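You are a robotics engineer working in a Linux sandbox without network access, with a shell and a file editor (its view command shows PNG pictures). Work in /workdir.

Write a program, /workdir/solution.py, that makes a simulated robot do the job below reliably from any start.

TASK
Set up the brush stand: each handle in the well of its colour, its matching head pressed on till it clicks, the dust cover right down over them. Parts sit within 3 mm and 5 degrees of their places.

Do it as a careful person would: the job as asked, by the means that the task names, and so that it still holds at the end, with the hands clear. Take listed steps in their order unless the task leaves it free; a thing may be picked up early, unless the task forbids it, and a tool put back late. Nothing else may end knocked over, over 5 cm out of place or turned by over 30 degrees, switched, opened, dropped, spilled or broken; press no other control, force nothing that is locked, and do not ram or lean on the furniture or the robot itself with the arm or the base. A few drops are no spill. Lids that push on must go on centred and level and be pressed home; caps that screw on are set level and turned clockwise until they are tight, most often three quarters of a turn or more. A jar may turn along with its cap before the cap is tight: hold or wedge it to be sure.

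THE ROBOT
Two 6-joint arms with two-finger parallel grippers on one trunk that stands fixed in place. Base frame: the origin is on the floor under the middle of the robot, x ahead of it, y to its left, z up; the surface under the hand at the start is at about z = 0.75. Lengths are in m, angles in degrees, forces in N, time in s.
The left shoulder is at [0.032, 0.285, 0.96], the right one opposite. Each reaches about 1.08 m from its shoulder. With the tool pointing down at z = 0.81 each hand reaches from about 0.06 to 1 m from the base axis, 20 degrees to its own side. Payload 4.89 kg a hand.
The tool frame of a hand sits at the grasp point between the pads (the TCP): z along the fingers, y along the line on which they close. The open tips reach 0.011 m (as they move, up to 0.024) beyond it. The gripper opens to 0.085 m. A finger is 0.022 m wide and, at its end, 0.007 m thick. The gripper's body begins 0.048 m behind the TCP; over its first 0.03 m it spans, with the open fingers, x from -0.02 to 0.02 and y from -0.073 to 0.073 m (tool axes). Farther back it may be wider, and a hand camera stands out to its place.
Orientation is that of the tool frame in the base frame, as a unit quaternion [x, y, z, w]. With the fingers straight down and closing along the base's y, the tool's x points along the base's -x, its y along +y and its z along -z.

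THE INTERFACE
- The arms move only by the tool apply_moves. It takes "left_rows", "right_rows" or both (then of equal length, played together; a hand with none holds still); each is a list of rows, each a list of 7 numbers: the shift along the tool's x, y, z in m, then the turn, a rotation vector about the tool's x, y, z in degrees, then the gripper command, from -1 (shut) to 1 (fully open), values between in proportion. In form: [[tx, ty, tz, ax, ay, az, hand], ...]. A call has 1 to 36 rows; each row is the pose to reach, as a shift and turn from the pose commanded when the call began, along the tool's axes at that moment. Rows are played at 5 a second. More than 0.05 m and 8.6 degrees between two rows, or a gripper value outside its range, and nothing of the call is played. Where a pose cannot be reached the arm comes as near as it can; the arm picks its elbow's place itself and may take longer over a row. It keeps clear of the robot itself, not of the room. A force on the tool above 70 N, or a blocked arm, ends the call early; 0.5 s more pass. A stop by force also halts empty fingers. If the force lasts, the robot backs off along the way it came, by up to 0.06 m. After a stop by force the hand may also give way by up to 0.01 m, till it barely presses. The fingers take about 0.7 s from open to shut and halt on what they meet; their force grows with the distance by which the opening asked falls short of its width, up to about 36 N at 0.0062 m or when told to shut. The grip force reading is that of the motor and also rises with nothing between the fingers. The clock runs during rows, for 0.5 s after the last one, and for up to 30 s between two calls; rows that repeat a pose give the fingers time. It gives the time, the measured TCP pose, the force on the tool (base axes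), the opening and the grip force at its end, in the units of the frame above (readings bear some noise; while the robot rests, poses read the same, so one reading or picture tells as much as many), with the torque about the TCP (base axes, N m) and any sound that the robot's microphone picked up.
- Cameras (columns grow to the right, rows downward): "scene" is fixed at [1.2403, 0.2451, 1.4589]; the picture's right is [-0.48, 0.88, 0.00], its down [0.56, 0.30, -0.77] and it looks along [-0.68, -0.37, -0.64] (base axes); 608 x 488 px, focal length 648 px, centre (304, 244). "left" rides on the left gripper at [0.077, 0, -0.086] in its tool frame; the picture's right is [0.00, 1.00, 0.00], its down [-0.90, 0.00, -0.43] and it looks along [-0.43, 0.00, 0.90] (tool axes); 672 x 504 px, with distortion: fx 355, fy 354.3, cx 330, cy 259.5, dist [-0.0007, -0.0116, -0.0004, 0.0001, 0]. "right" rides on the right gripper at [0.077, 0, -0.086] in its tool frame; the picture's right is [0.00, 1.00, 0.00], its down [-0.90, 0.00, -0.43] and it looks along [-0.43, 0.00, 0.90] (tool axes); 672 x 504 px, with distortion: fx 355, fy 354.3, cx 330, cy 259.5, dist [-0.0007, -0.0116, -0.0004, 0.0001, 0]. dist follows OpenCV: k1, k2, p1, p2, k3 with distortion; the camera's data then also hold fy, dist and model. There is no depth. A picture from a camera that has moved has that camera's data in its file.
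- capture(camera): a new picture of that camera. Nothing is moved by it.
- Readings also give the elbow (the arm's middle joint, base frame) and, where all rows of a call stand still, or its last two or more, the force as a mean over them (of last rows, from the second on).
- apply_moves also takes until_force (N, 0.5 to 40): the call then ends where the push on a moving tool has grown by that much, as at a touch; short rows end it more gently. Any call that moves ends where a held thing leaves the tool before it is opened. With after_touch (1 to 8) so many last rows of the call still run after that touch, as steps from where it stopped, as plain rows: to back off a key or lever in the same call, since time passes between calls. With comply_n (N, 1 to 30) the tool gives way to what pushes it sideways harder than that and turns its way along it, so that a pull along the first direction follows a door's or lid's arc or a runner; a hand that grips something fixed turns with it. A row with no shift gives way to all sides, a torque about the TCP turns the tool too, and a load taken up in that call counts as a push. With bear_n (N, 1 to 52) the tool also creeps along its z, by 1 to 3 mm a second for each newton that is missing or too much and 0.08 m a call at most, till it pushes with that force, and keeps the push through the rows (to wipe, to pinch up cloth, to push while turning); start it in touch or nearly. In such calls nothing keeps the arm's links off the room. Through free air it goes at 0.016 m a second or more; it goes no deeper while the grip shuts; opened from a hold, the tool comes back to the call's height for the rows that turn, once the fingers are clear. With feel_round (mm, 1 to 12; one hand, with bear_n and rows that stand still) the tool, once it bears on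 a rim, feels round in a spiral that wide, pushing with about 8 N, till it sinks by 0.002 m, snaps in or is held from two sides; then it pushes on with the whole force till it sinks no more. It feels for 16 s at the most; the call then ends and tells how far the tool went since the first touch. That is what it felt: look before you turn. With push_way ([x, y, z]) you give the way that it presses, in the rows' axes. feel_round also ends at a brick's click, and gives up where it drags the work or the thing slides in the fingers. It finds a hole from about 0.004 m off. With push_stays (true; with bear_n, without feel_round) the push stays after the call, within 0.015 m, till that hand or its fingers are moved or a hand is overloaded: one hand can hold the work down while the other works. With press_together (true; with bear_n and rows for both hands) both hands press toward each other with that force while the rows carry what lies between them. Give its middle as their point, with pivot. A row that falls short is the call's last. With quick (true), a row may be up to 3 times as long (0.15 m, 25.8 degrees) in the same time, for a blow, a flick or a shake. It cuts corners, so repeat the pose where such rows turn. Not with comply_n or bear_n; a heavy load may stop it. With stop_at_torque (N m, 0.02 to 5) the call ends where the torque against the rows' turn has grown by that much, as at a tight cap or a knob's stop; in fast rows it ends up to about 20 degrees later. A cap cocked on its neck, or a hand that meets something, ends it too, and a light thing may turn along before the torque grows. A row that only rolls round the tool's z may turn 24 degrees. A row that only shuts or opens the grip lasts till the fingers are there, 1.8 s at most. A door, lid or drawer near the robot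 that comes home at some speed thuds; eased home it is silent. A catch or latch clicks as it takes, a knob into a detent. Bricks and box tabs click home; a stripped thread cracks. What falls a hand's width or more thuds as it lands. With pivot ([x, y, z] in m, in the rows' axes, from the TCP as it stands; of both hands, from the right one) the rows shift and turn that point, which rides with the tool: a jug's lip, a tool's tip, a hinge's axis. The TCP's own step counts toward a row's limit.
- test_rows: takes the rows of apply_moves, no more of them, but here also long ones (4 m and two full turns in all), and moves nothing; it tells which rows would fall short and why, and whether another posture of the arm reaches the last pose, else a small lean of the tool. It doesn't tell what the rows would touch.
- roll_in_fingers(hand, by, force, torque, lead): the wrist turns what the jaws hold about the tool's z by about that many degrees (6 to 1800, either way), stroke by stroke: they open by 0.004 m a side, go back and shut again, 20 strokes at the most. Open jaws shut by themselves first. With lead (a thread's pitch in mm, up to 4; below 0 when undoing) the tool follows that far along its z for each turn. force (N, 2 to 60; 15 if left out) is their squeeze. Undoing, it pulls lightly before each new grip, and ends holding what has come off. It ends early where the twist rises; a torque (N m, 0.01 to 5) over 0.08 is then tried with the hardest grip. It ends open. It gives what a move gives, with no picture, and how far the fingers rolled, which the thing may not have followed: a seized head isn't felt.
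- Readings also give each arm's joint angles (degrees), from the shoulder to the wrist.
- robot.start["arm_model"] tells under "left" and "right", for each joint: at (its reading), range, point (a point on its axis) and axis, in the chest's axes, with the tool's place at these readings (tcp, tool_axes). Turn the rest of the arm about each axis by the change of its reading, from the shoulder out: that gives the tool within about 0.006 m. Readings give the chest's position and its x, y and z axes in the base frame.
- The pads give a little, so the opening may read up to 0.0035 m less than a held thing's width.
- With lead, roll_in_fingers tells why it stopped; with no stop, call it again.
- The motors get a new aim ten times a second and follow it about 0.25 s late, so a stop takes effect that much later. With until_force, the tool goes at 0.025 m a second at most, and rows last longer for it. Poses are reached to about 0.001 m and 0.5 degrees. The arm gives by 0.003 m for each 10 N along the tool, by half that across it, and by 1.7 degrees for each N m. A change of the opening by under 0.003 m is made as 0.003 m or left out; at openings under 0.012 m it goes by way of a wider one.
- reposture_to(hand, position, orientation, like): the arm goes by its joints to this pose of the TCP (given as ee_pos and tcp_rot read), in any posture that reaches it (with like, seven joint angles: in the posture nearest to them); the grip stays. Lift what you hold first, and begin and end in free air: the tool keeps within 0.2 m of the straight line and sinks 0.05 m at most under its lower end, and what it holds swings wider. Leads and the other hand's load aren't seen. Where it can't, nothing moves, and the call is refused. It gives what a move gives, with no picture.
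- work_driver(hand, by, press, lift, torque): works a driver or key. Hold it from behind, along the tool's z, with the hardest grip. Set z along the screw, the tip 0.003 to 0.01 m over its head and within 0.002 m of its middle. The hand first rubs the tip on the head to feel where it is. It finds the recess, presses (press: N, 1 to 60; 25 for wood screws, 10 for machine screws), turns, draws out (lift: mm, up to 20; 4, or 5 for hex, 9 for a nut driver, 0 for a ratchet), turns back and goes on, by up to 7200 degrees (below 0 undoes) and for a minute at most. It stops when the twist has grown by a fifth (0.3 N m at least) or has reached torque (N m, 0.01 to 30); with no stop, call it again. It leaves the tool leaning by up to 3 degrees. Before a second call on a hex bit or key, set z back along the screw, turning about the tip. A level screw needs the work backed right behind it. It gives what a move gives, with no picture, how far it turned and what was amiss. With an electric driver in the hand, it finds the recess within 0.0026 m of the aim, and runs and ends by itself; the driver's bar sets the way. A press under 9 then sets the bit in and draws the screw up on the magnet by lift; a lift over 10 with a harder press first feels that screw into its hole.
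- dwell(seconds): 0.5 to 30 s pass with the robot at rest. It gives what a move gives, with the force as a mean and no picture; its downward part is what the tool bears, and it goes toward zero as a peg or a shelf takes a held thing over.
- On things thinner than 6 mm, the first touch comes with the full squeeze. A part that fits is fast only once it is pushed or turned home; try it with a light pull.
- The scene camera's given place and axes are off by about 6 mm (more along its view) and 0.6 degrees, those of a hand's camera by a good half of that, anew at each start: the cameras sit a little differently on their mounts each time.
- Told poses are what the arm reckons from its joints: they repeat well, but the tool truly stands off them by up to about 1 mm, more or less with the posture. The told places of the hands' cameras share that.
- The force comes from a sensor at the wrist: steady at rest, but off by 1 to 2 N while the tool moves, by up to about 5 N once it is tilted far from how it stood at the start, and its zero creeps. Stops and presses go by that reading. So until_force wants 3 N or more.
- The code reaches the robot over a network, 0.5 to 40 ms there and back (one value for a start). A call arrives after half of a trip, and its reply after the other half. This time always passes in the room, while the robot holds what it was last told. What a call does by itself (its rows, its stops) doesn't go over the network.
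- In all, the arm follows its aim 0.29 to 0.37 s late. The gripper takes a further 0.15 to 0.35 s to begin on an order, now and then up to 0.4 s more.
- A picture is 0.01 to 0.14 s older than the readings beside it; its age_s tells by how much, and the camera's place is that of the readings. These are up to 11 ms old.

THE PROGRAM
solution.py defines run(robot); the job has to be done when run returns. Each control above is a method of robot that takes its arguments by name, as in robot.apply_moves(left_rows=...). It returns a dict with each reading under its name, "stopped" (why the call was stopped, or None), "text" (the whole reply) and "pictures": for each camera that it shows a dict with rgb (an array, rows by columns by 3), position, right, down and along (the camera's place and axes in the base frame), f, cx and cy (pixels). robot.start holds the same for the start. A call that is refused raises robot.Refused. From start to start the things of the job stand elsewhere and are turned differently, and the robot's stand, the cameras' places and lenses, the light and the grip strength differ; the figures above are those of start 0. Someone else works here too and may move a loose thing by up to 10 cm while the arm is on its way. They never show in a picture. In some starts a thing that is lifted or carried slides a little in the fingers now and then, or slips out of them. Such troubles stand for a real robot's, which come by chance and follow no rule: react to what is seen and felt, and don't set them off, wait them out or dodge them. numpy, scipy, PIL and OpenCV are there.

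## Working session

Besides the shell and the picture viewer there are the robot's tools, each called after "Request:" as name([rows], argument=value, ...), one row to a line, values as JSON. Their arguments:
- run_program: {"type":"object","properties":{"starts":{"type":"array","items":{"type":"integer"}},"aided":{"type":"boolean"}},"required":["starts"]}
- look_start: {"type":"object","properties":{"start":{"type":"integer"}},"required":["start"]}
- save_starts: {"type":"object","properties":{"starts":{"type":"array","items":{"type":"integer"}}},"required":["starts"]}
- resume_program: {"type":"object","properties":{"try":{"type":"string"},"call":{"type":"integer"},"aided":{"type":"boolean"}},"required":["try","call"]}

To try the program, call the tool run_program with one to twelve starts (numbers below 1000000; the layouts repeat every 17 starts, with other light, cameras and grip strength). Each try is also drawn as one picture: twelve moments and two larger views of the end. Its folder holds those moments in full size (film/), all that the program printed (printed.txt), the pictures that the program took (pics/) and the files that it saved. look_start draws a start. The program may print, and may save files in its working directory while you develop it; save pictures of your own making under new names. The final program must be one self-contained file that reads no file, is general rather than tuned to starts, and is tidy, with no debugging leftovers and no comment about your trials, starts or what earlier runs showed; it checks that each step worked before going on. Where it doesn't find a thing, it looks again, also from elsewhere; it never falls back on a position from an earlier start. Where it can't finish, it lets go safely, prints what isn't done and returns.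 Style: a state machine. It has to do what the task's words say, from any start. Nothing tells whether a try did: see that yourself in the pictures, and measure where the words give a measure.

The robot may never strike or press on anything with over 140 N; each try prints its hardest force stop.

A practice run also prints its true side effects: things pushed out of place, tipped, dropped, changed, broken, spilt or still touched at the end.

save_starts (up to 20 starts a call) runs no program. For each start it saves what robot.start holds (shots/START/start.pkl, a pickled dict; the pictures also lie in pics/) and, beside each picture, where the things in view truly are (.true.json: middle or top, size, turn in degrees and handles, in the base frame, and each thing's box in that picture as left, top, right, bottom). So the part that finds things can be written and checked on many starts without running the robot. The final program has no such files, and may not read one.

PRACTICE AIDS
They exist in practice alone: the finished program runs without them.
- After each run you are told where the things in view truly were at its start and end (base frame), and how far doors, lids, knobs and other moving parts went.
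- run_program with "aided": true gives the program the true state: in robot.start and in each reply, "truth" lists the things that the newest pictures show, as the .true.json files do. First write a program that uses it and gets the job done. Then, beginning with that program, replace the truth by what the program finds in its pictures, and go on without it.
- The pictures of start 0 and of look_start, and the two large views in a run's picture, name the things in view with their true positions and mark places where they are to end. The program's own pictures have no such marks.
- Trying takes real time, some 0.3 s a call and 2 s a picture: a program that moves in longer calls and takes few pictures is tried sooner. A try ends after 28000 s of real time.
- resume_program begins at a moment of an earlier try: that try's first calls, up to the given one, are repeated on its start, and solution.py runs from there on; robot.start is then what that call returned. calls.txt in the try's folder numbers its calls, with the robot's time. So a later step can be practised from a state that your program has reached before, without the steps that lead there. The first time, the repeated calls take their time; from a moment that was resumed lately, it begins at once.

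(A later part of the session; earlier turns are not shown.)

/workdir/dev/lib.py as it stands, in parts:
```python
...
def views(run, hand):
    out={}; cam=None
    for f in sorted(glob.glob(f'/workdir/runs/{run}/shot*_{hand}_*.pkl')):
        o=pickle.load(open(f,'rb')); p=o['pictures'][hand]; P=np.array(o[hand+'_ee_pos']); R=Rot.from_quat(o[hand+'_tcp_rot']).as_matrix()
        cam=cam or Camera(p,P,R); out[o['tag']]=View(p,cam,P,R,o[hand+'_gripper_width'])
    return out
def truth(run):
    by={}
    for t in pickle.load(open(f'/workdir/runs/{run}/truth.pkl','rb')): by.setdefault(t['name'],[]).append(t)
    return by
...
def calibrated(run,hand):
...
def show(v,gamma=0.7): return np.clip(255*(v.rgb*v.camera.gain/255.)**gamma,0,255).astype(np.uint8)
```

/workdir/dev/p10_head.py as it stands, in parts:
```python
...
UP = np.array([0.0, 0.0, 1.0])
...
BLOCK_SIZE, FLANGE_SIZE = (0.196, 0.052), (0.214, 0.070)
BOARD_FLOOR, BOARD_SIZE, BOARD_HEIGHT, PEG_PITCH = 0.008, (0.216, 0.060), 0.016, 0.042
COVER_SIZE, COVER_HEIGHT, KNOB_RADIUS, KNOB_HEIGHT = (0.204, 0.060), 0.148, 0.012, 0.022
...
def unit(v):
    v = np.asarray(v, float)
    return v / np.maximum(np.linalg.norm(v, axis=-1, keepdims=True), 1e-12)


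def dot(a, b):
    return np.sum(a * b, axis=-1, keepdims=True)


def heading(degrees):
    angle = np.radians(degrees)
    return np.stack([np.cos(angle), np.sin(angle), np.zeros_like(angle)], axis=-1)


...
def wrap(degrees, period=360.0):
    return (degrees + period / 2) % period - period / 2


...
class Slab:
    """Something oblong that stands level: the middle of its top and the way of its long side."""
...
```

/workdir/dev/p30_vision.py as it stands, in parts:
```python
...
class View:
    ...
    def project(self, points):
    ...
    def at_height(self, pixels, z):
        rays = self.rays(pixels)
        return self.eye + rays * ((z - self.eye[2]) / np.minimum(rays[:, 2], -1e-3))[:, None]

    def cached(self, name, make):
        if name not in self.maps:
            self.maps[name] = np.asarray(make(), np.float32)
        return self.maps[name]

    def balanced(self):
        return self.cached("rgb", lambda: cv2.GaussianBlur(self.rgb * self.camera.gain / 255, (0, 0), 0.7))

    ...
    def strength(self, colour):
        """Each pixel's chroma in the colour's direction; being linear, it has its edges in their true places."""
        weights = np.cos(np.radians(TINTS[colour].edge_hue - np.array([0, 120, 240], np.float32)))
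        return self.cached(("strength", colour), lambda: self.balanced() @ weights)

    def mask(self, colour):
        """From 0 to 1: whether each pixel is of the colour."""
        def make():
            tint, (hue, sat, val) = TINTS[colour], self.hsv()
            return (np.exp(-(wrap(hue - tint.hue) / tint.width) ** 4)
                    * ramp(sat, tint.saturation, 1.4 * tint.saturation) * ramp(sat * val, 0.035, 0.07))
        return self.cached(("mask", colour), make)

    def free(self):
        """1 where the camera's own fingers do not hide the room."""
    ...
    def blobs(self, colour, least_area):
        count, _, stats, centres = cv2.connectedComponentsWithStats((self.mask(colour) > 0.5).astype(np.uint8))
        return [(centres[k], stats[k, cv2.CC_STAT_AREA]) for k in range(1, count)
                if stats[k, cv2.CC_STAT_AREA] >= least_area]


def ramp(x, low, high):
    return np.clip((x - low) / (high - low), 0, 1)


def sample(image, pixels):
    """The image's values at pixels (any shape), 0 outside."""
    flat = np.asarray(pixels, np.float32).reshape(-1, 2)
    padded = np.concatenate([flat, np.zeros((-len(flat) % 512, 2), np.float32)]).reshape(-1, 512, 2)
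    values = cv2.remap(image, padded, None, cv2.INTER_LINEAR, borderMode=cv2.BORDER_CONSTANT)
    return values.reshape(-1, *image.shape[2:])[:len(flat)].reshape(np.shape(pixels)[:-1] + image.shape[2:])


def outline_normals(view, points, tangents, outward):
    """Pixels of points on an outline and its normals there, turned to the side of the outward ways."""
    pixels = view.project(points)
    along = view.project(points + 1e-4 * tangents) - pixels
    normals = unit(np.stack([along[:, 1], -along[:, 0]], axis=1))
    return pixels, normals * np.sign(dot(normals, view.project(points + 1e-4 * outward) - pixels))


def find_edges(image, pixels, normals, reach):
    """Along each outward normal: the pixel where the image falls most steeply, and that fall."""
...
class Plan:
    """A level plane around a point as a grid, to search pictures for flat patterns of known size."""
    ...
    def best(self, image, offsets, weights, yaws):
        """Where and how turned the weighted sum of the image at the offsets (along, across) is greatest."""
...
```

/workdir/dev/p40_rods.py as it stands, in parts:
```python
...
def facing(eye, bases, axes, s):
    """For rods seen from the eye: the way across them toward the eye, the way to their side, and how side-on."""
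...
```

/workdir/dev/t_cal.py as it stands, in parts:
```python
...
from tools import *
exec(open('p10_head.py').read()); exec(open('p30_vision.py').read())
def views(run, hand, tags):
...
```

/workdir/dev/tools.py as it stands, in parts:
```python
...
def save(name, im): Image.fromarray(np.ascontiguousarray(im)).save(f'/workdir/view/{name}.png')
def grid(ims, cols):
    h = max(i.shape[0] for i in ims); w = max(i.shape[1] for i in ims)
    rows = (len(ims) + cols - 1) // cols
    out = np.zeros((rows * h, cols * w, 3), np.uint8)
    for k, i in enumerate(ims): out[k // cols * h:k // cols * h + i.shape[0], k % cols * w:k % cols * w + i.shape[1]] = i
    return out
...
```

View /workdir/view/g1.png

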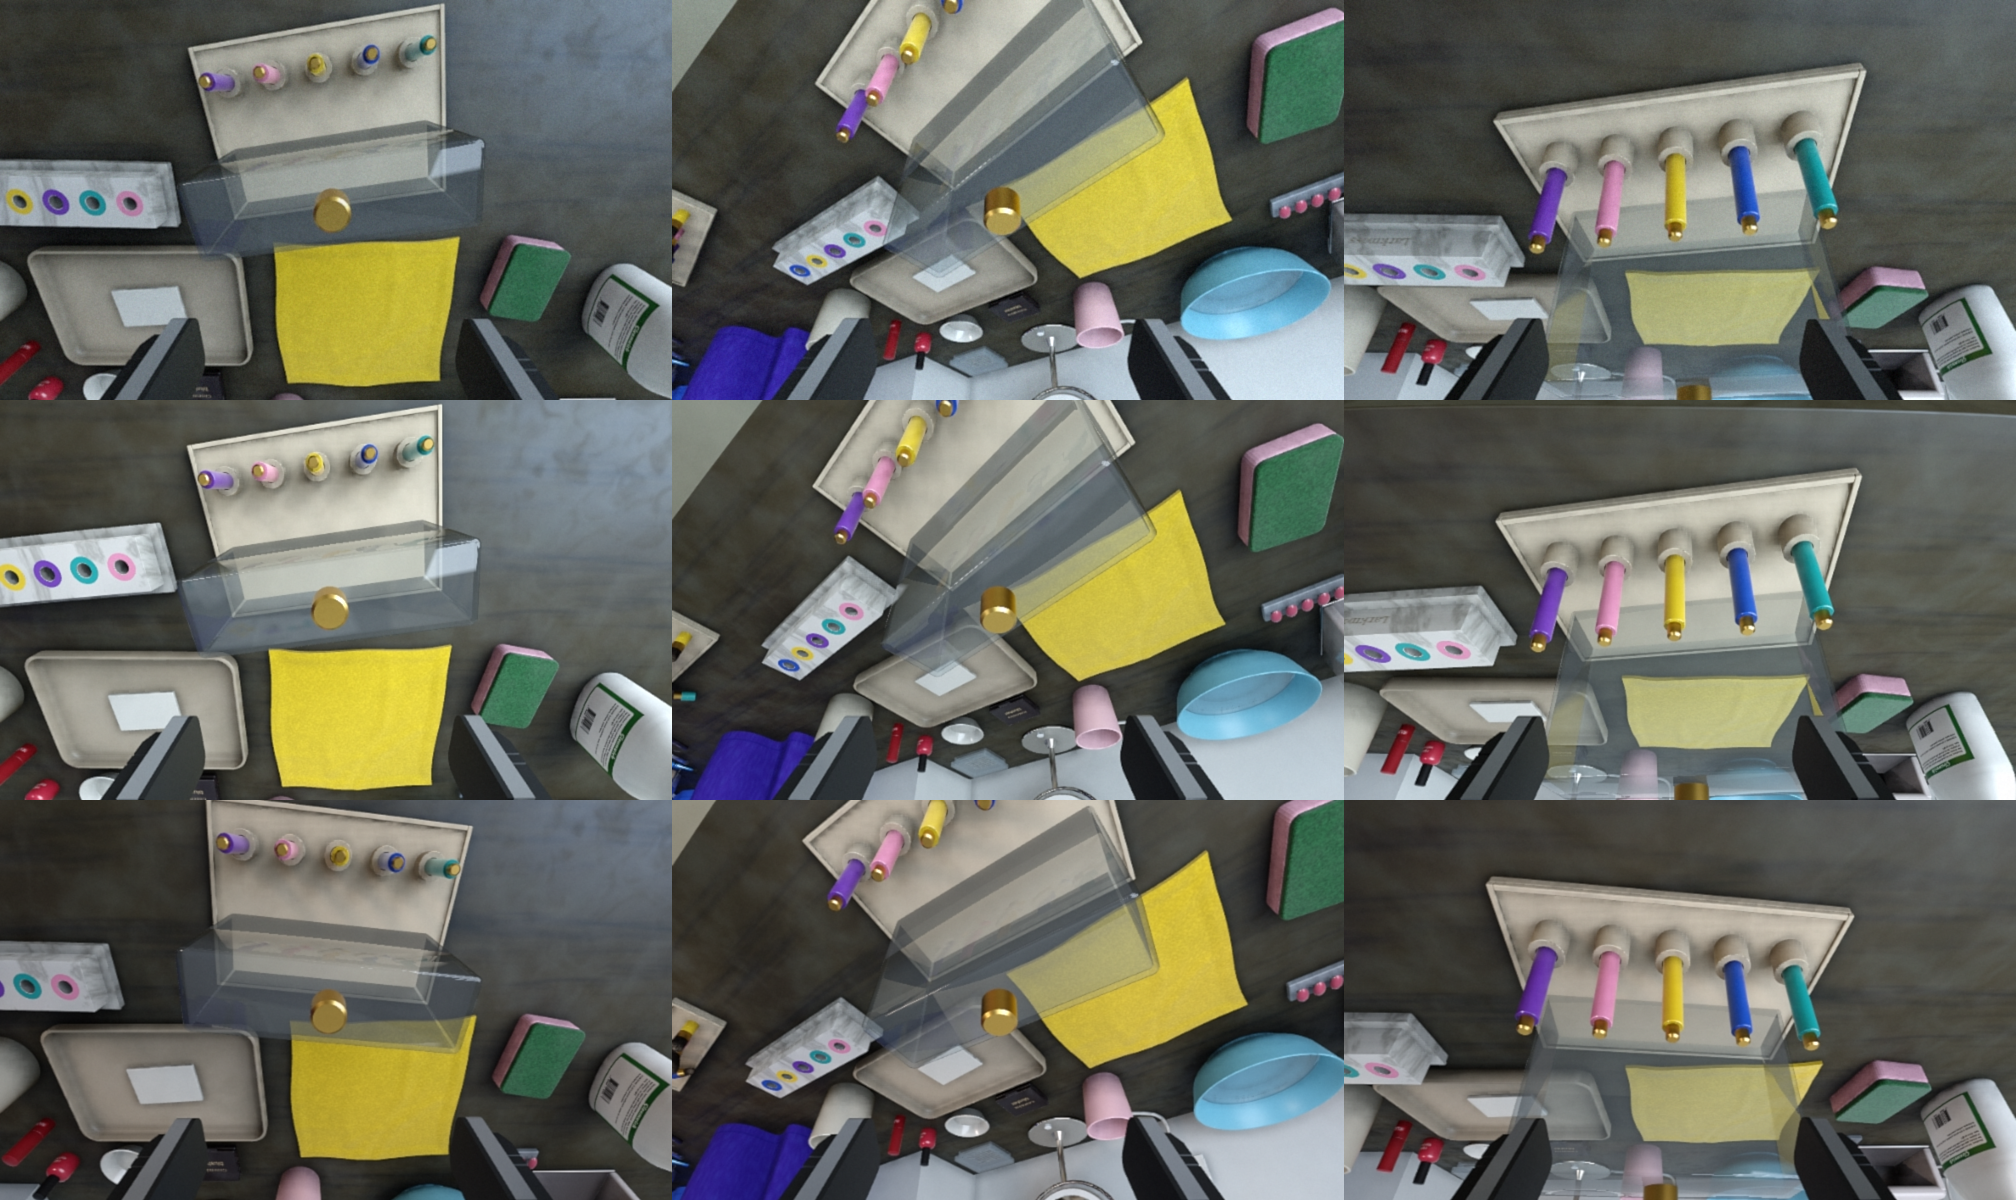

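```bash
cd /workdir/dev; cat > p45_boxes.py <<'E'


# ---------------------------------------------------------------- finding the head board and the cover

def rectangle_sides(size, counts):
    """Points (along, across) on a rectangle's four sides and the outward way of each."""
    points, ways = [], []
    for k, sign in itertools.product((0, 1), (-1, 1)):
        way, side = sign * np.eye(2)[1 - k], np.linspace(-0.46, 0.46, counts[k]) * size[k]
        points.append(np.outer(side, np.eye(2)[k]) + way * size[1 - k] / 2)
        ways.append(np.tile(way, (counts[k], 1)))
    return np.concatenate(points), np.concatenate(ways)


def beige(view):
    def make():
        rgb = view.balanced()
        value = rgb.max(axis=2)
        return ramp((rgb[..., 0] - rgb[..., 2]) / (value + 0.01), 0.03, 0.08) * ramp(value, 0.25, 0.4)
    return view.cached("beige", make)


def find_board(views, table_z):
    """The board of the heads: a light oblong of known size on the dark table."""
    points, ways = rectangle_sides(BOARD_SIZE, (9, 4))
    offsets = np.concatenate([points - 0.005 * ways, points + 0.009 * ways])
    weights = np.repeat([1, -1], len(points)) / len(points)
    plan = Plan(views[0].at_height(views[0].centre - [0, 50], table_z + 0.012)[0], 0.25)
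    seen = sum(plan.of(view, view.free()) for view in views)
    light = sum(plan.of(view, beige(view) * view.free()) for view in views) / np.maximum(seen, 1)
    score, centre, yaw = plan.best(light, offsets, weights, np.arange(0, 180, 3))
    return fit_board(views, Slab(centre + (BOARD_HEIGHT - 0.012) * UP, yaw)) if score > 0.55 else None


def fit_board(views, board):
    """The board, moved so that its rim lies on the pictures' edges; None where they are not there."""
    points, ways = rectangle_sides(BOARD_SIZE, (24, 10))

    def posed(x):
        return Slab(np.array([x[0], x[1], board.centre[2]]), x[2])

    def misfit(x):
        return np.concatenate([dot(view.project(posed(x).at(*points[good].T)) - edges, normals)[:, 0]
                               for view, good, edges, normals in found])

    x = np.array([*board.centre[:2], board.yaw])
    for reach in (8, 4, 2):
        rim, found = posed(x).at(*points.T), []
        out = posed(x).at(*ways.T) - posed(x).centre
        for view in views:
            pixels, normals = outline_normals(view, rim, np.cross(UP, out), out)
            edges, fall = find_edges(view.hsv()[2], pixels, normals, reach)
            good = (fall > 0.06) & (dot(view.eye - rim, out)[:, 0] < 0.015) & (sample(view.free(), pixels) > 0.99)
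            found.append((view, good, edges[good], normals[good]))
        used = np.concatenate([np.abs(ways[good]) for _, good, _, _ in found]).sum(axis=0)
        if used[0] < 4 or used[1] < 12:
            return None
        x = least_squares(misfit, x, loss="cauchy", f_scale=reach / 4, x_scale=[1e-3, 1e-3, 1]).x
    return posed(x) if np.mean(np.abs(misfit(x)) < 1.2) > 0.6 else None


def knob_outline(view, top):
    """Points on the outline of the cover's knob, whose top is given, with their outward ways."""
    ways = heading(np.arange(0.0, 360.0, 10.0))
    near = dot(ways, view.eye - top)[:, 0] > KNOB_RADIUS
    return top + KNOB_RADIUS * ways - np.outer(near, UP) * KNOB_HEIGHT, ways


def knob_likeness(view, top):
    pixels = view.project(knob_outline(view, top)[0])
    middle = pixels.mean(axis=0)
    inside, outside = (sample(view.mask("gold"), middle + (pixels - middle) * k).mean() for k in ([[[0.4]], [[0.8]]], 1.3))
    return inside - outside


def fit_knob(views, top, height_slack):
    """The middle of the knob's top, by its outline in the pictures."""
    def misfit(x):
        errors = [dot(view.project(points + x[:3] - top) - edges, normals)[:, 0] + x[3]
                  for view, points, edges, normals in found]
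        return np.concatenate(errors + [[(x[2] - height) / height_slack, x[3]]])

    height = top[2]
    for reach in (7, 4, 2.5):
        found = []
        for view in views:
            points, ways = knob_outline(view, top)
            toward, side, _ = facing(view.eye, top, UP, 0.0)
            flank = top - np.linspace(0.003, KNOB_HEIGHT - 0.003, 6)[:, None] * UP
            tangents = np.concatenate([np.cross(UP, ways), np.tile(UP, (12, 1))])
            ways = np.concatenate([ways, np.repeat([side, -side], 6, axis=0)])
            points = np.concatenate([points, flank + KNOB_RADIUS * side, flank - KNOB_RADIUS * side])
            pixels, normals = outline_normals(view, points, tangents, ways)
            edges, fall = find_edges(view.strength("gold") * view.cached("not cloth", lambda: not_cloth(view)),
                                     pixels, normals, reach)
            good = (fall > 0.03) & (sample(view.free(), pixels) > 0.99)
            found.append((view, points[good], edges[good], normals[good]))
        if sum(len(item[1]) for item in found) < 25:
            return None
        top = least_squares(misfit, [*top, 0.0], loss="cauchy", f_scale=reach / 4, x_scale=[1e-3] * 3 + [1]).x[:3]
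    return top


def not_cloth(view):
    """0 where a pixel is yellower than gold."""
    return 1 - ramp(view.hsv()[0], 45, 49) * (view.hsv()[0] < 90)


def cover_edges(cover):
    """The twelve edges of the cover's clear body, as pairs of corners."""
    corners = np.array(list(itertools.product((-0.5, 0.5), (-0.5, 0.5), (-1, 0)))) * [*COVER_SIZE, COVER_HEIGHT]
    pairs = [(a, b) for a, b in itertools.combinations(corners, 2) if np.sum(a != b) == 1]
    return cover.at(*np.moveaxis(np.array(pairs), -1, 0)) - KNOB_HEIGHT * UP


def edge_support(view, ends, play):
    """For straight edges given by their ends: how steadily the brightness steps across each, within play pixels."""
    light = view.cached("light", lambda: np.log(view.balanced().mean(axis=2) + 0.08))
    line = view.project(ends[:, :1] + np.linspace(0.04, 0.96, 48)[:, None] * (ends[:, 1:] - ends[:, :1]))
    along = np.gradient(line, axis=1)
    normals = unit(np.stack([along[..., 1], -along[..., 0]], axis=-1))
    profile = sample(light, line[:, :, None] + normals[:, :, None] * np.arange(-play - 1, play + 1.1, 0.5)[:, None])
    steps = np.tanh((profile[..., 4:] - profile[..., :-4]) / 0.12) * (sample(view.free(), line) > 0.99)[..., None]
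    support = np.abs(steps.reshape(len(ends), 6, 8, -1).mean(axis=2)).mean(axis=1).max(axis=1)
    return support * ramp(np.linalg.norm(line[:, -1] - line[:, 0], axis=1), 0, 200)


def cover_yaw(views, top):
    """The cover's turn about its knob, and how well its edges show."""
    def support(yaw, play):
        return np.mean([edge_support(view, cover_edges(Slab(top, yaw)), play).sum() for view in views])

    rough = max(np.arange(0.0, 180.0, 2.0), key=lambda yaw: support(yaw, 3))
    yaws = rough + np.arange(-3.0, 3.01, 0.2)
    scores = np.array([support(yaw, 2) for yaw in yaws])
    weights = np.maximum(scores - 0.9 * scores.max(), 0)
    return float(weights @ yaws / weights.sum()), float(scores.max())


def find_cover(views, top_z):
    """The cover by its gold knob, whose top is expected near the given height, and by its faint edges."""
    guesses = [view.at_height(pixel, z - 0.008)[0] + 0.008 * UP for view in views
               for pixel, _ in view.blobs("gold", 150) for z in top_z + np.array([-0.01, 0.0, 0.015, 0.03])]
    scores = [np.mean([knob_likeness(view, top) for view in views]) for top in guesses]
    if not guesses or max(scores) < 0.25:
        return None
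    top = fit_knob(views, guesses[int(np.argmax(scores))], 0.01)
    if top is None:
        return None
    yaw, support = cover_yaw(views, top)
    return Slab(top, yaw) if support > 1.0 else None
E
cat > t_cover.py <<'E'
from lib import *
ims=[]
for r in [0,2,6,8,11,16]:
    run=f'004_start{r}'; T=truth(run); V,st=calibrated(run,'right'); W=[V[t] for t in ['heads_a','heads_b','heads_c']]
    t=T['brush head board'][0]; t0=time.time()
    for w in [W,W[1:],[V['surveyR']]]:
        b=find_board(w,.75); print(r,'board',b and ((b.centre-t['centre']-.008*UP)*1e3,round(wrap(b.yaw-t['yaw'],180),2)),end=' ')
    print(round(time.time()-t0,2))
    V,st=calibrated(run,'left'); W=[V[t] for t in ['cover_a','cover_b']]; t=T['dust cover'][0]; t0=time.time()
    c=find_cover(W,.928)
    if c is None: print('no cover'); continue
    print('   cover',(c.centre-t['centre']-.085*UP)*1e3,round(wrap(c.yaw-t['yaw'],180),2),[np.round(cover_yaw([v],c.centre),2) for v in W+[V['handles_a'],V['handles_b']]],[round(float(knob_likeness(v,c.centre)),2) for v in W],round(time.time()-t0,2))
    if r in (0,8):
      for v in W:
        k=2; im=cv2.resize(show(v),None,fx=k,fy=k,interpolation=cv2.INTER_CUBIC)
        for e in cover_edges(c):
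            for p in v.project(e[0]+np.linspace(0,1,14)[:,None]*(e[1]-e[0])): cv2.circle(im,tuple(np.round((p+.5)*k-.5).astype(int).tolist()),1,(255,0,0),-1)
        for p in v.project(knob_outline(v,c.centre)[0]): cv2.circle(im,tuple(np.round((p+.5)*k-.5).astype(int).tolist()),1,(255,0,0),-1)
        ims.append(im[:600,300:1100])
save('g1',grid(ims,2))
E
python3 t_cover.py
```

```text
0 board (array([-1.16,  0.42,  0.  ]), np.float64(0.05)) 0 board (array([-4.38, -1.51,  0.  ]), np.float64(0.09)) 0 board (array([-1.48,  2.87,  0.  ]), np.float64(0.17)) 0.47
   cover [ 1.35 -0.29 -1.16] -0.34 [array([97.64,  4.24]), array([97.68,  4.69]), array([97.53,  3.08]), array([97.75,  4.4 ])] [0.7, 0.78] 0.4
2 board (array([ 0.03, -0.84,  0.  ]), np.float64(-0.31)) 2 board (array([-5.57, -2.18,  0.  ]), np.float64(-0.4)) 2 board (array([-1.82,  1.18,  0.  ]), np.float64(-0.22)) 0.46
   cover [-0.8  -7.38 -5.37] -0.32 [array([87.82,  4.44]), array([87.15,  3.96]), array([86.16,  2.27]), array([87.72,  3.68])] [0.68, 0.8] 0.4
6 board (array([-1.08,  2.62,  0.  ]), np.float64(-0.14)) 6 board (array([-4.87,  2.58,  0.  ]), np.float64(-0.07)) 6 board (array([-1.91,  0.11,  0.  ]), np.float64(-0.14)) 0.46
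   cover [-1.14  2.22 -2.69] -0.28 [array([90.55,  4.1 ]), array([90.88,  5.13]), array([90.47,  3.34]), array([90.9 ,  4.23])] [0.68, 0.81] 0.4
8 board (array([-0.44, -1.29,  0.  ]), np.float64(0.19)) 8 board (array([-4.46, -2.48,  0.  ]), np.float64(-0.01)) 8 board (array([-0.22, -0.58,  0.  ]), np.float64(-0.05)) 0.47
   cover [-0.38  0.94 -2.1 ] -0.15 [array([97.96,  3.85]), array([97.73,  4.51]), array([97.85,  3.09]), array([97.67,  4.45])] [0.59, 0.72] 0.4
11 board (array([-1.95, -0.17,  0.  ]), np.float64(0.69)) 11 board None 11 board (array([-4.15,  2.19,  0.  ]), np.float64(0.56)) 0.5
   cover [ 1.57 -0.85  0.01] 0.44 [array([89.43,  4.51]), array([89.45,  5.05]), array([89.46,  3.25]), array([89.14,  4.06])] [0.67, 0.76] 0.38
16 board (array([-0.36,  0.57,  0.  ]), np.float64(0.08)) 16 board (array([-4.08, -1.64,  0.  ]), np.float64(0.1)) 16 board (array([-1.56,  2.39,  0.  ]), np.float64(0.17)) 0.45
   cover [-0.59 -1.14 -4.29] 0.27 [array([84.27,  4.25]), array([84.25,  4.93]), array([84.5,  3.1]), array([83.96,  3.65])] [0.57, 0.71] 0.38
```

View /workdir/view/g1.png

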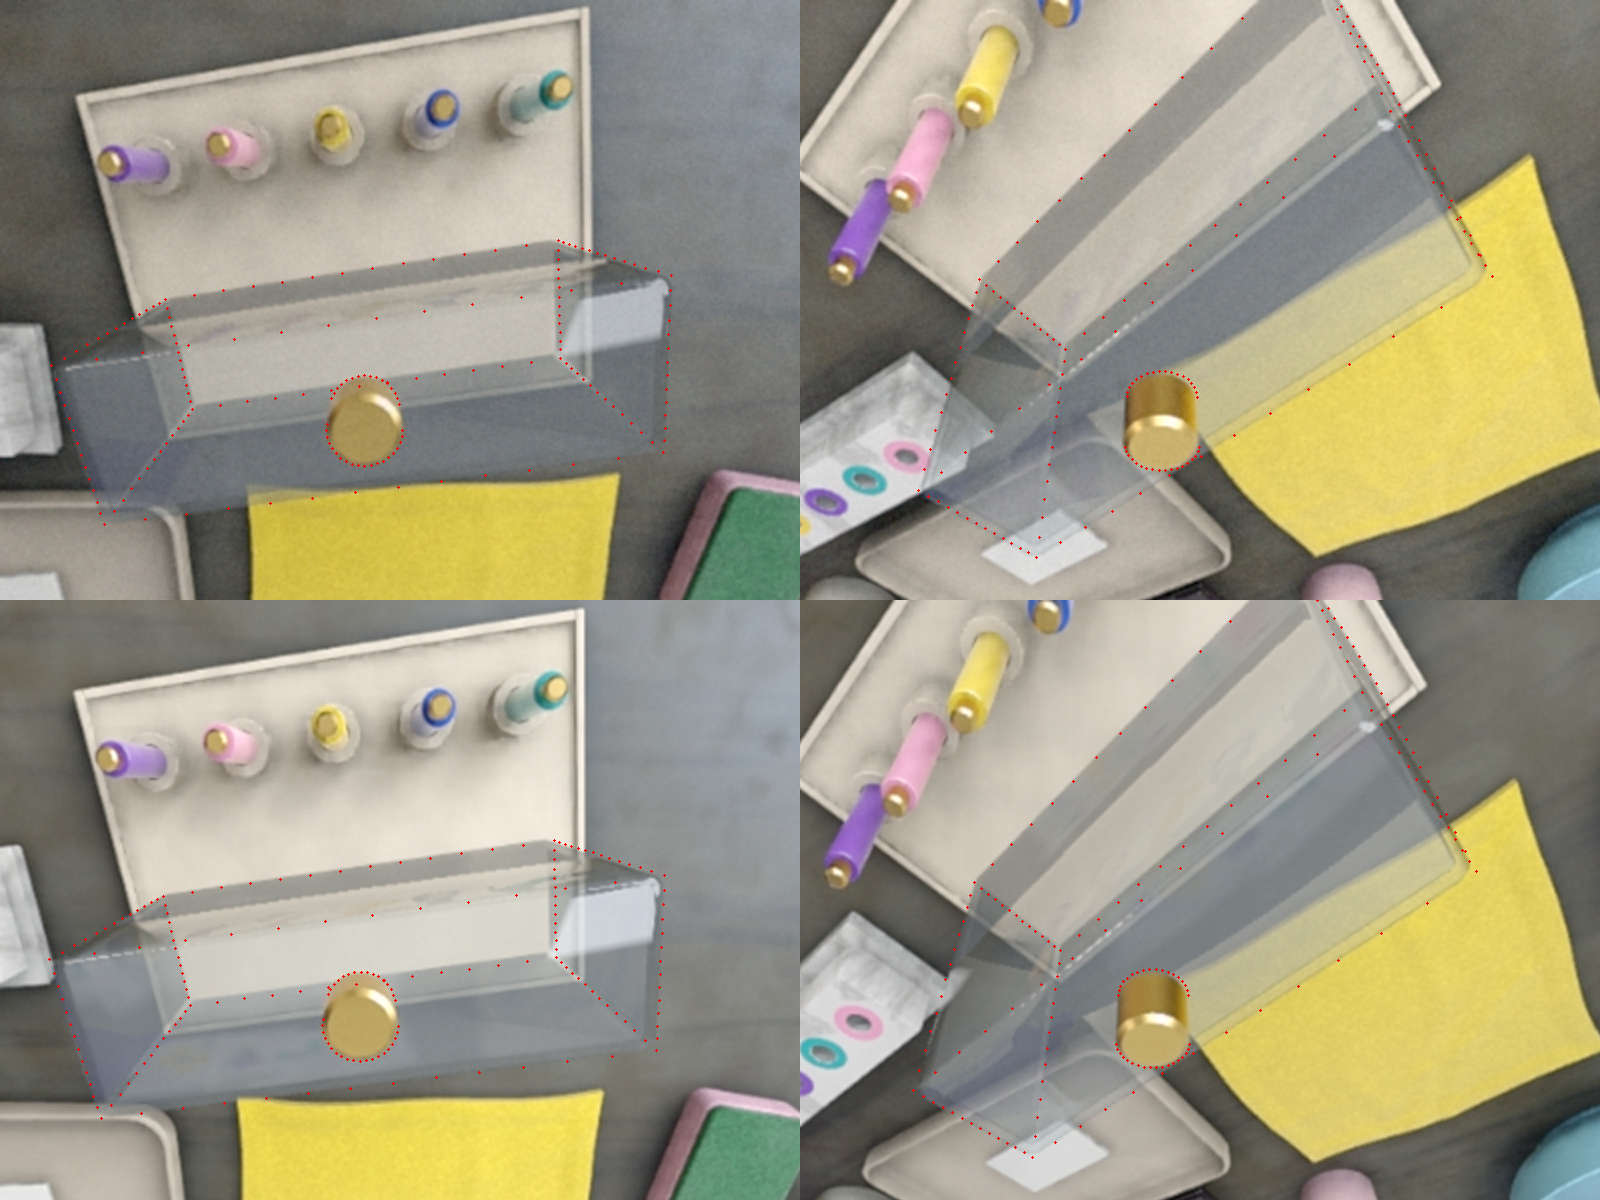

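```bash
cd /workdir/dev; cat > t2.py <<'E'
from lib import *
for r in [0,2,6,8,11,16]:
    run=f'004_start{r}'; T=truth(run); V,st=calibrated(run,'right'); W=[V[t] for t in ['heads_a','heads_b','heads_c','surveyR']]
    t=T['brush head board'][0]; x=np.array([*t['centre'][:2],.762,t['yaw'],.22,.06])
    for reach in (5,3,2):
        def rim(x):
            p,w=rectangle_sides(x[4:6],(24,10)); b=Slab(x[:3],x[3]); return b.at(*p.T),b.at(*w.T)-b.centre
        P,out=rim(x); F=[]
        for v in W:
            px,n=outline_normals(v,P,np.cross(UP,out),out); e,f=find_edges(v.hsv()[2],px,n,reach)
            g=(f>.06)&(dot(v.eye-P,out)[:,0]<0)&(sample(v.free(),px)>.99); F.append((v,g,e[g],n[g]))
        s=least_squares(lambda x:np.concatenate([dot(v.project(rim(x)[0][g])-e,n)[:,0] for v,g,e,n in F]),x,loss='cauchy',f_scale=.5); x=s.x
    print(r,(x[:2]-t['centre'][:2])*1e3,x[2]*1e3,x[4:]*1e3,np.median(np.abs(s.fun)).round(2))
    if r==11:
        b=Slab(x[:3],x[3]); ims=[]
        for v in W[1:3]:
            k=3; im=cv2.resize(show(v),None,fx=k,fy=k,interpolation=cv2.INTER_CUBIC)
            pts=[rim(x)[0]]+[b.at(.042*j)*[1,1,0]+z*UP+.00375*RING[::3] for j in range(-2,3) for z in (.758,.766)]
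            for p in v.project(np.concatenate(pts)): cv2.circle(im,tuple(np.round((p+.5)*k-.5).astype(int).tolist()),1,(255,0,0),-1)
            ims.append(im[100:900,500:1500])
        save('g1',grid(ims,2))
E
python3 t2.py
```

```text
0 [-142.63  -30.02] 760.5172695547467 [220.41 351.16] 0.31
2 [ 170.88 -171.39] 758.4188445935253 [  22.31 -269.38] 0.17
6 [-956.03 -144.06] 760.136319585019 [   0.79 2090.2 ] 0.18
8 [ 0.1  -1.02] 760.650237718785 [219.97  60.32] 0.19
11 [-11.7   -2.41] 759.7250313195336 [220.04  82.36] 0.17
16 [ 87.15 -15.51] 760.1733685084841 [ 499.32 -107.74] 0.21
```

View /workdir/view/g1.png

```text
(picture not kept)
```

```bash
cd /workdir/dev
python3 - <<'E'
s=open('p10_head.py').read()
s=s.replace("BOARD_FLOOR, BOARD_SIZE, BOARD_HEIGHT, PEG_PITCH = 0.008, (0.216, 0.060), 0.016, 0.042","BOARD_SIZE, BOARD_FLOOR, BOARD_RIM, PEG_TOP, PEG_PITCH = (0.220, 0.060), 0.008, 0.0105, 0.016, 0.042")
open('p10_head.py','w').write(s)
s=open('p45_boxes.py').read()
s=s.replace("table_z + 0.012)[0], 0.25)","table_z + BOARD_RIM)[0], 0.25)").replace("Slab(centre + (BOARD_HEIGHT - 0.012) * UP, yaw)","Slab(centre, yaw)")
s=s.replace('''    near = dot(ways, view.eye - top)[:, 0] > KNOB_RADIUS
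    return top + KNOB_RADIUS * ways - np.outer(near, UP) * KNOB_HEIGHT, ways
''','''    near = dot(ways, view.eye - top) > KNOB_RADIUS
    return top + np.where(near, KNOB_RADIUS * ways - KNOB_HEIGHT * UP, (KNOB_RADIUS - 0.0004) * ways - 0.001 * UP), ways
''')
open('p45_boxes.py','w').write(s)
E
python3 t_cover.py | cut -c1-230; cat exp2.py | head -60; tail -30 ../runs/007_start0/printed.txt | cut -c1-220
```

```text
0 board (array([-0.56,  0.51, -5.5 ]), np.float64(0.11)) 0 board (array([-0.41,  0.58, -5.5 ]), np.float64(0.15)) 0 board (array([ 0.2 ,  1.08, -5.5 ]), np.float64(0.16)) 0.5
   cover [ 1.45 -0.32 -0.38] -0.29 [array([97.64,  4.22]), array([97.77,  4.71]), array([97.5 ,  3.17]), array([97.88,  4.37])] [0.69, 0.77] 0.41
2 board (array([ 0.26, -0.05, -5.5 ]), np.float64(-0.28)) 2 board (array([-0.82, -0.01, -5.5 ]), np.float64(-0.35)) 2 board (array([ 0.31,  0.08, -5.5 ]), np.float64(-0.21)) 0.47
   cover [-0.87 -7.37 -4.4 ] -0.34 [array([87.82,  4.42]), array([86.92,  3.75]), array([86.77,  2.47]), array([87.69,  3.79])] [0.68, 0.8] 0.42
6 board (array([ 0.08,  0.34, -5.5 ]), np.float64(-0.11)) 6 board (array([-0.02,  0.4 , -5.5 ]), np.float64(-0.04)) 6 board (array([ 0.62,  0.37, -5.5 ]), np.float64(-0.11)) 0.46
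   cover [-0.85  2.09 -2.22] -0.22 [array([90.73,  3.79]), array([90.85,  5.16]), array([90.38,  3.24]), array([90.76,  4.15])] [0.67, 0.8] 0.42
8 board (array([ 0.29, -0.37, -5.5 ]), np.float64(-0.07)) 8 board (array([ 0.33, -0.14, -5.5 ]), np.float64(0.09)) 8 board (array([ 0.01, -0.9 , -5.5 ]), np.float64(-0.11)) 0.47
   cover [-0.28  0.9  -1.24] -0.12 [array([98.01,  3.8 ]), array([97.74,  4.39]), array([97.93,  3.06]), array([97.79,  4.48])] [0.58, 0.71] 0.39
11 board (array([-1.3 ,  0.45, -5.5 ]), np.float64(0.5)) 11 board (array([-1.43,  0.52, -5.5 ]), np.float64(0.49)) 11 board (array([-1.52,  1.61, -5.5 ]), np.float64(0.55)) 0.49
   cover [ 1.62 -0.83  1.05] 0.44 [array([89.42,  4.53]), array([89.49,  5.03]), array([89.28,  3.33]), array([89.14,  4.1 ])] [0.67, 0.76] 0.41
16 board (array([ 0.3 ,  0.69, -5.5 ]), np.float64(0.15)) 16 board (array([ 0.38,  0.77, -5.5 ]), np.float64(0.21)) 16 board (array([ 0.84,  1.35, -5.5 ]), np.float64(0.15)) 0.48
   cover [-0.61 -1.15 -3.31] 0.26 [array([84.26,  4.2 ]), array([84.24,  4.85]), array([84.67,  3.19]), array([83.92,  3.63])] [0.56, 0.7] 0.42
def run(robot):
    g = Rig(robot, quiet=True); h = 'right'; Z = np.array([0, 0, 1.0]); g.grip[h] = -1
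    p0, R = g.pose(h)
    def rel(d, n=1, hold=2, **kw):
        rows = [[*map(float, R.T @ np.array(d) * k / n), 0, 0, 0, g.grip[h]] for k in range(1, n + 1)]
        g.last = robot.apply_moves(right_rows=rows + rows[-1:] * hold, **kw)
    for dx, dy in [(0,0),(.7,0),(1.2,0),(1.7,0),(-.7,0),(-1.2,0),(-1.7,0),(0,.8),(0,1.4),(0,-.8),(0,-1.4),(0,0)]:
        q = p0 + [dx / 1000, dy / 1000, 0]
        g.move(h, q + 0.006 * Z, R); g.move(h, q - 0.002 * Z, R); a = g.pose(h)[0]
        rel([0, 0, -0.012], 6, 0, until_force=4); print(np.round((a - p0) * 1000, 1), np.round((g.pose(h)[0] - p0) * 1000, 1), g.last['right_force'])
        if dx == dy == 0 and g.last['time_s'] > 130: break
        g.move(h, g.pose(h)[0] + 0.012 * Z, R)
    for k in range(14):
        rel([0, 0, -0.001], 1, 1); g.show(h, p0, R, 'press ')
        if 'click' in g.last['text']: print(g.last['text'], {k: v for k, v in g.last.items() if not k.startswith(('left', 'right', 'text', 'truth'))})
    g.snap(h, 'pressed')
    for k in range(4): rel([0, 0, 0.003], 2, 2); g.show(h, p0, R, 'pull ')
    g.snap(h, 'pulled')
[ 0.   0.1 -2. ] [ 0.   0.2 -8.1] [-1.0, 0.5, 1.0]
[-0.3  0.1 -1.8] [-0.2 -0.1 -8.1] [-1.2, 0.2, 0.8]
[ 2.2  0.  -2.2] [ 2.2  0.3 -5.8] [-1.2, 0.6, 0.6]
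[ 1.3 -0.1 -1.6] [ 1.2 -0.1 -5.9] [-1.0, 0.6, 0.4]
[ 0.2  0.3 -2. ] [-0.1  0.5 -8.3] [-0.9, 0.6, 1.2]
[-1.8  0.7 -2.1] [-1.7  0.5 -8.2] [-0.9, 0.9, 1.1]
[-1.3 -0.5 -1.4] [-1.  -0.2 -8.2] [-1.0, 0.9, 1.0]
[ 0.4  0.5 -2. ] [ 0.2  0.6 -8.4] [-1.1, 0.9, 0.7]
[-0.3  1.1 -1.6] [ 0.2  1.8 -8.3] [-1.3, 0.8, 1.3]
[ 0.4 -0.6 -2.2] [ 0.5 -0.6 -8.5] [-0.8, 1.0, 0.8]
[-0.4 -1.9 -1.7] [-0.4 -1.9 -8.2] [-1.2, 0.7, 0.7]
[-0.6  0.5 -1.5] [-0.7  0.5 -8.3] [-0.9, 0.7, 0.8]
press r t=178.1 at [ 830.7 -203.7  869.3] err [-0.9  0.5 -8.3] [ 0.1 -0.1  0.1] F [-1.1, 0.6, 2.2] M [-0.08, -0.27, -0.14] w 0.014 ff 35.6 
press r t=179.1 at [ 830.6 -203.6  869.1] err [-1.   0.6 -8.5] [ 0.1 -0.2  0.1] F [-0.9, 0.6, 3.5] M [-0.08, -0.28, -0.14] w 0.014 ff 35.4 
press r t=180.2 at [ 830.5 -203.6  868.8] err [-1.1  0.6 -8.8] [ 0.1 -0.3  0.1] F [-1.0, 0.5, 5.1] M [-0.06, -0.29, -0.11] w 0.014 ff 35.9 
press r t=181.2 at [ 830.7 -203.8  868.6] err [-0.9  0.4 -9. ] [ 0.1 -0.5  0.1] F [-1.1, 0.7, 6.6] M [-0.08, -0.35, -0.14] w 0.014 ff 35.5 
press r t=182.2 at [ 831.6 -203.6  868.3] err [ 0.   0.6 -9.3] [ 0.1 -0.5  0.1] F [-1.3, 0.7, 7.1] M [-0.08, -0.38, -0.15] w 0.014 ff 35.3 
press r t=183.3 at [ 831.5 -203.1  867.3] err [ -0.1   1.1 -10.3] [ 0.1 -0.5  0.1] F [-1.2, 0.9, 7.9] M [-0.1, -0.33, -0.16] w 0.014 ff 35.9 
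press r t=184.3 at [ 831.4 -203.   867. ] err [ -0.2   1.2 -10.6] [ 0.1 -0.6  0.1] F [-1.1, 0.6, 9.0] M [-0.07, -0.33, -0.13] w 0.014 ff 35.1 
press r t=185.3 at [ 831.8 -203.6  866.4] err [  0.2   0.6 -11.2] [ 0.2 -0.6 -0. ] F [-1.1, 1.0, 10.3] M [-0.11, -0.37, -0.18] w 0.014 ff 35.8 
press r t=186.4 at [ 831.7 -203.4  866.2] err [  0.1   0.8 -11.4] [ 0.2 -0.6 -0. ] F [-1.2, 1.0, 10.9] M [-0.1, -0.39, -0.18] w 0.014 ff 36.3 
press r t=187.4 at [ 831.5 -203.5  862.6] err [ -0.1   0.7 -15. ] [ 0.1 -0.4  0.1] F [-1.0, 0.9, 6.6] M [-0.12, -0.3, -0.18] w 0.014 ff 36.0 ['heard: snap']
press r t=188.4 at [ 831.3 -203.4  862.6] err [ -0.3   0.8 -15. ] [ 0.1 -0.5  0.1] F [-1.0, 0.9, 7.9] M [-0.11, -0.33, -0.18] w 0.014 ff 36.2 
press r t=189.5 at [ 831.1 -203.3  862.5] err [ -0.5   0.9 -15.1] [ 0.1 -0.6  0.1] F [-1.2, 0.9, 9.7] M [-0.11, -0.36, -0.18] w 0.014 ff 35.4 
press r t=190.5 at [ 831.3 -203.9  862.4] err [ -0.3   0.3 -15.2] [ 0.2 -0.6 -0. ] F [-1.4, 1.0, 11.5] M [-0.09, -0.35, -0.16] w 0.014 ff 35.9 
press r t=191.5 at [ 831.1 -203.7  862.3] err [ -0.5   0.5 -15.3] [ 0.2 -0.8 -0. ] F [-1.4, 0.8, 13.5] M [-0.1, -0.36, -0.17] w 0.014 ff 35.3 
pull r t=193.0 at [ 831.5 -203.2  862.5] err [ -0.1   1.  -15.1] [ 0.1 -0.5  0.1] F [-1.8, 0.3, 8.4] M [-0.11, -0.28, -0.15] w 0.014 ff 35.8 
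pull r t=194.4 at [ 831.3 -203.7  862.7] err [ -0.3   0.5 -14.9] [ 0.  -0.1  0. ] F [-1.2, 0.8, 3.1] M [-0.11, -0.28, -0.18] w 0.014 ff 35.5 
pull r t=195.9 at [ 831.  -203.8  864.3] err [ -0.6   0.4 -13.3] [0. 0. 0.] F [-1.3, 0.9, -0.4] M [-0.1, -0.19, -0.19] w 0.014 ff 35.0 
pull r t=197.3 at [ 831.1 -203.6  867.4] err [ -0.5   0.6 -10.2] [0. 0. 0.] F [-1.2, 0.6, -0.7] M [-0.08, -0.24, -0.16] w 0.014 ff 36.2 
```

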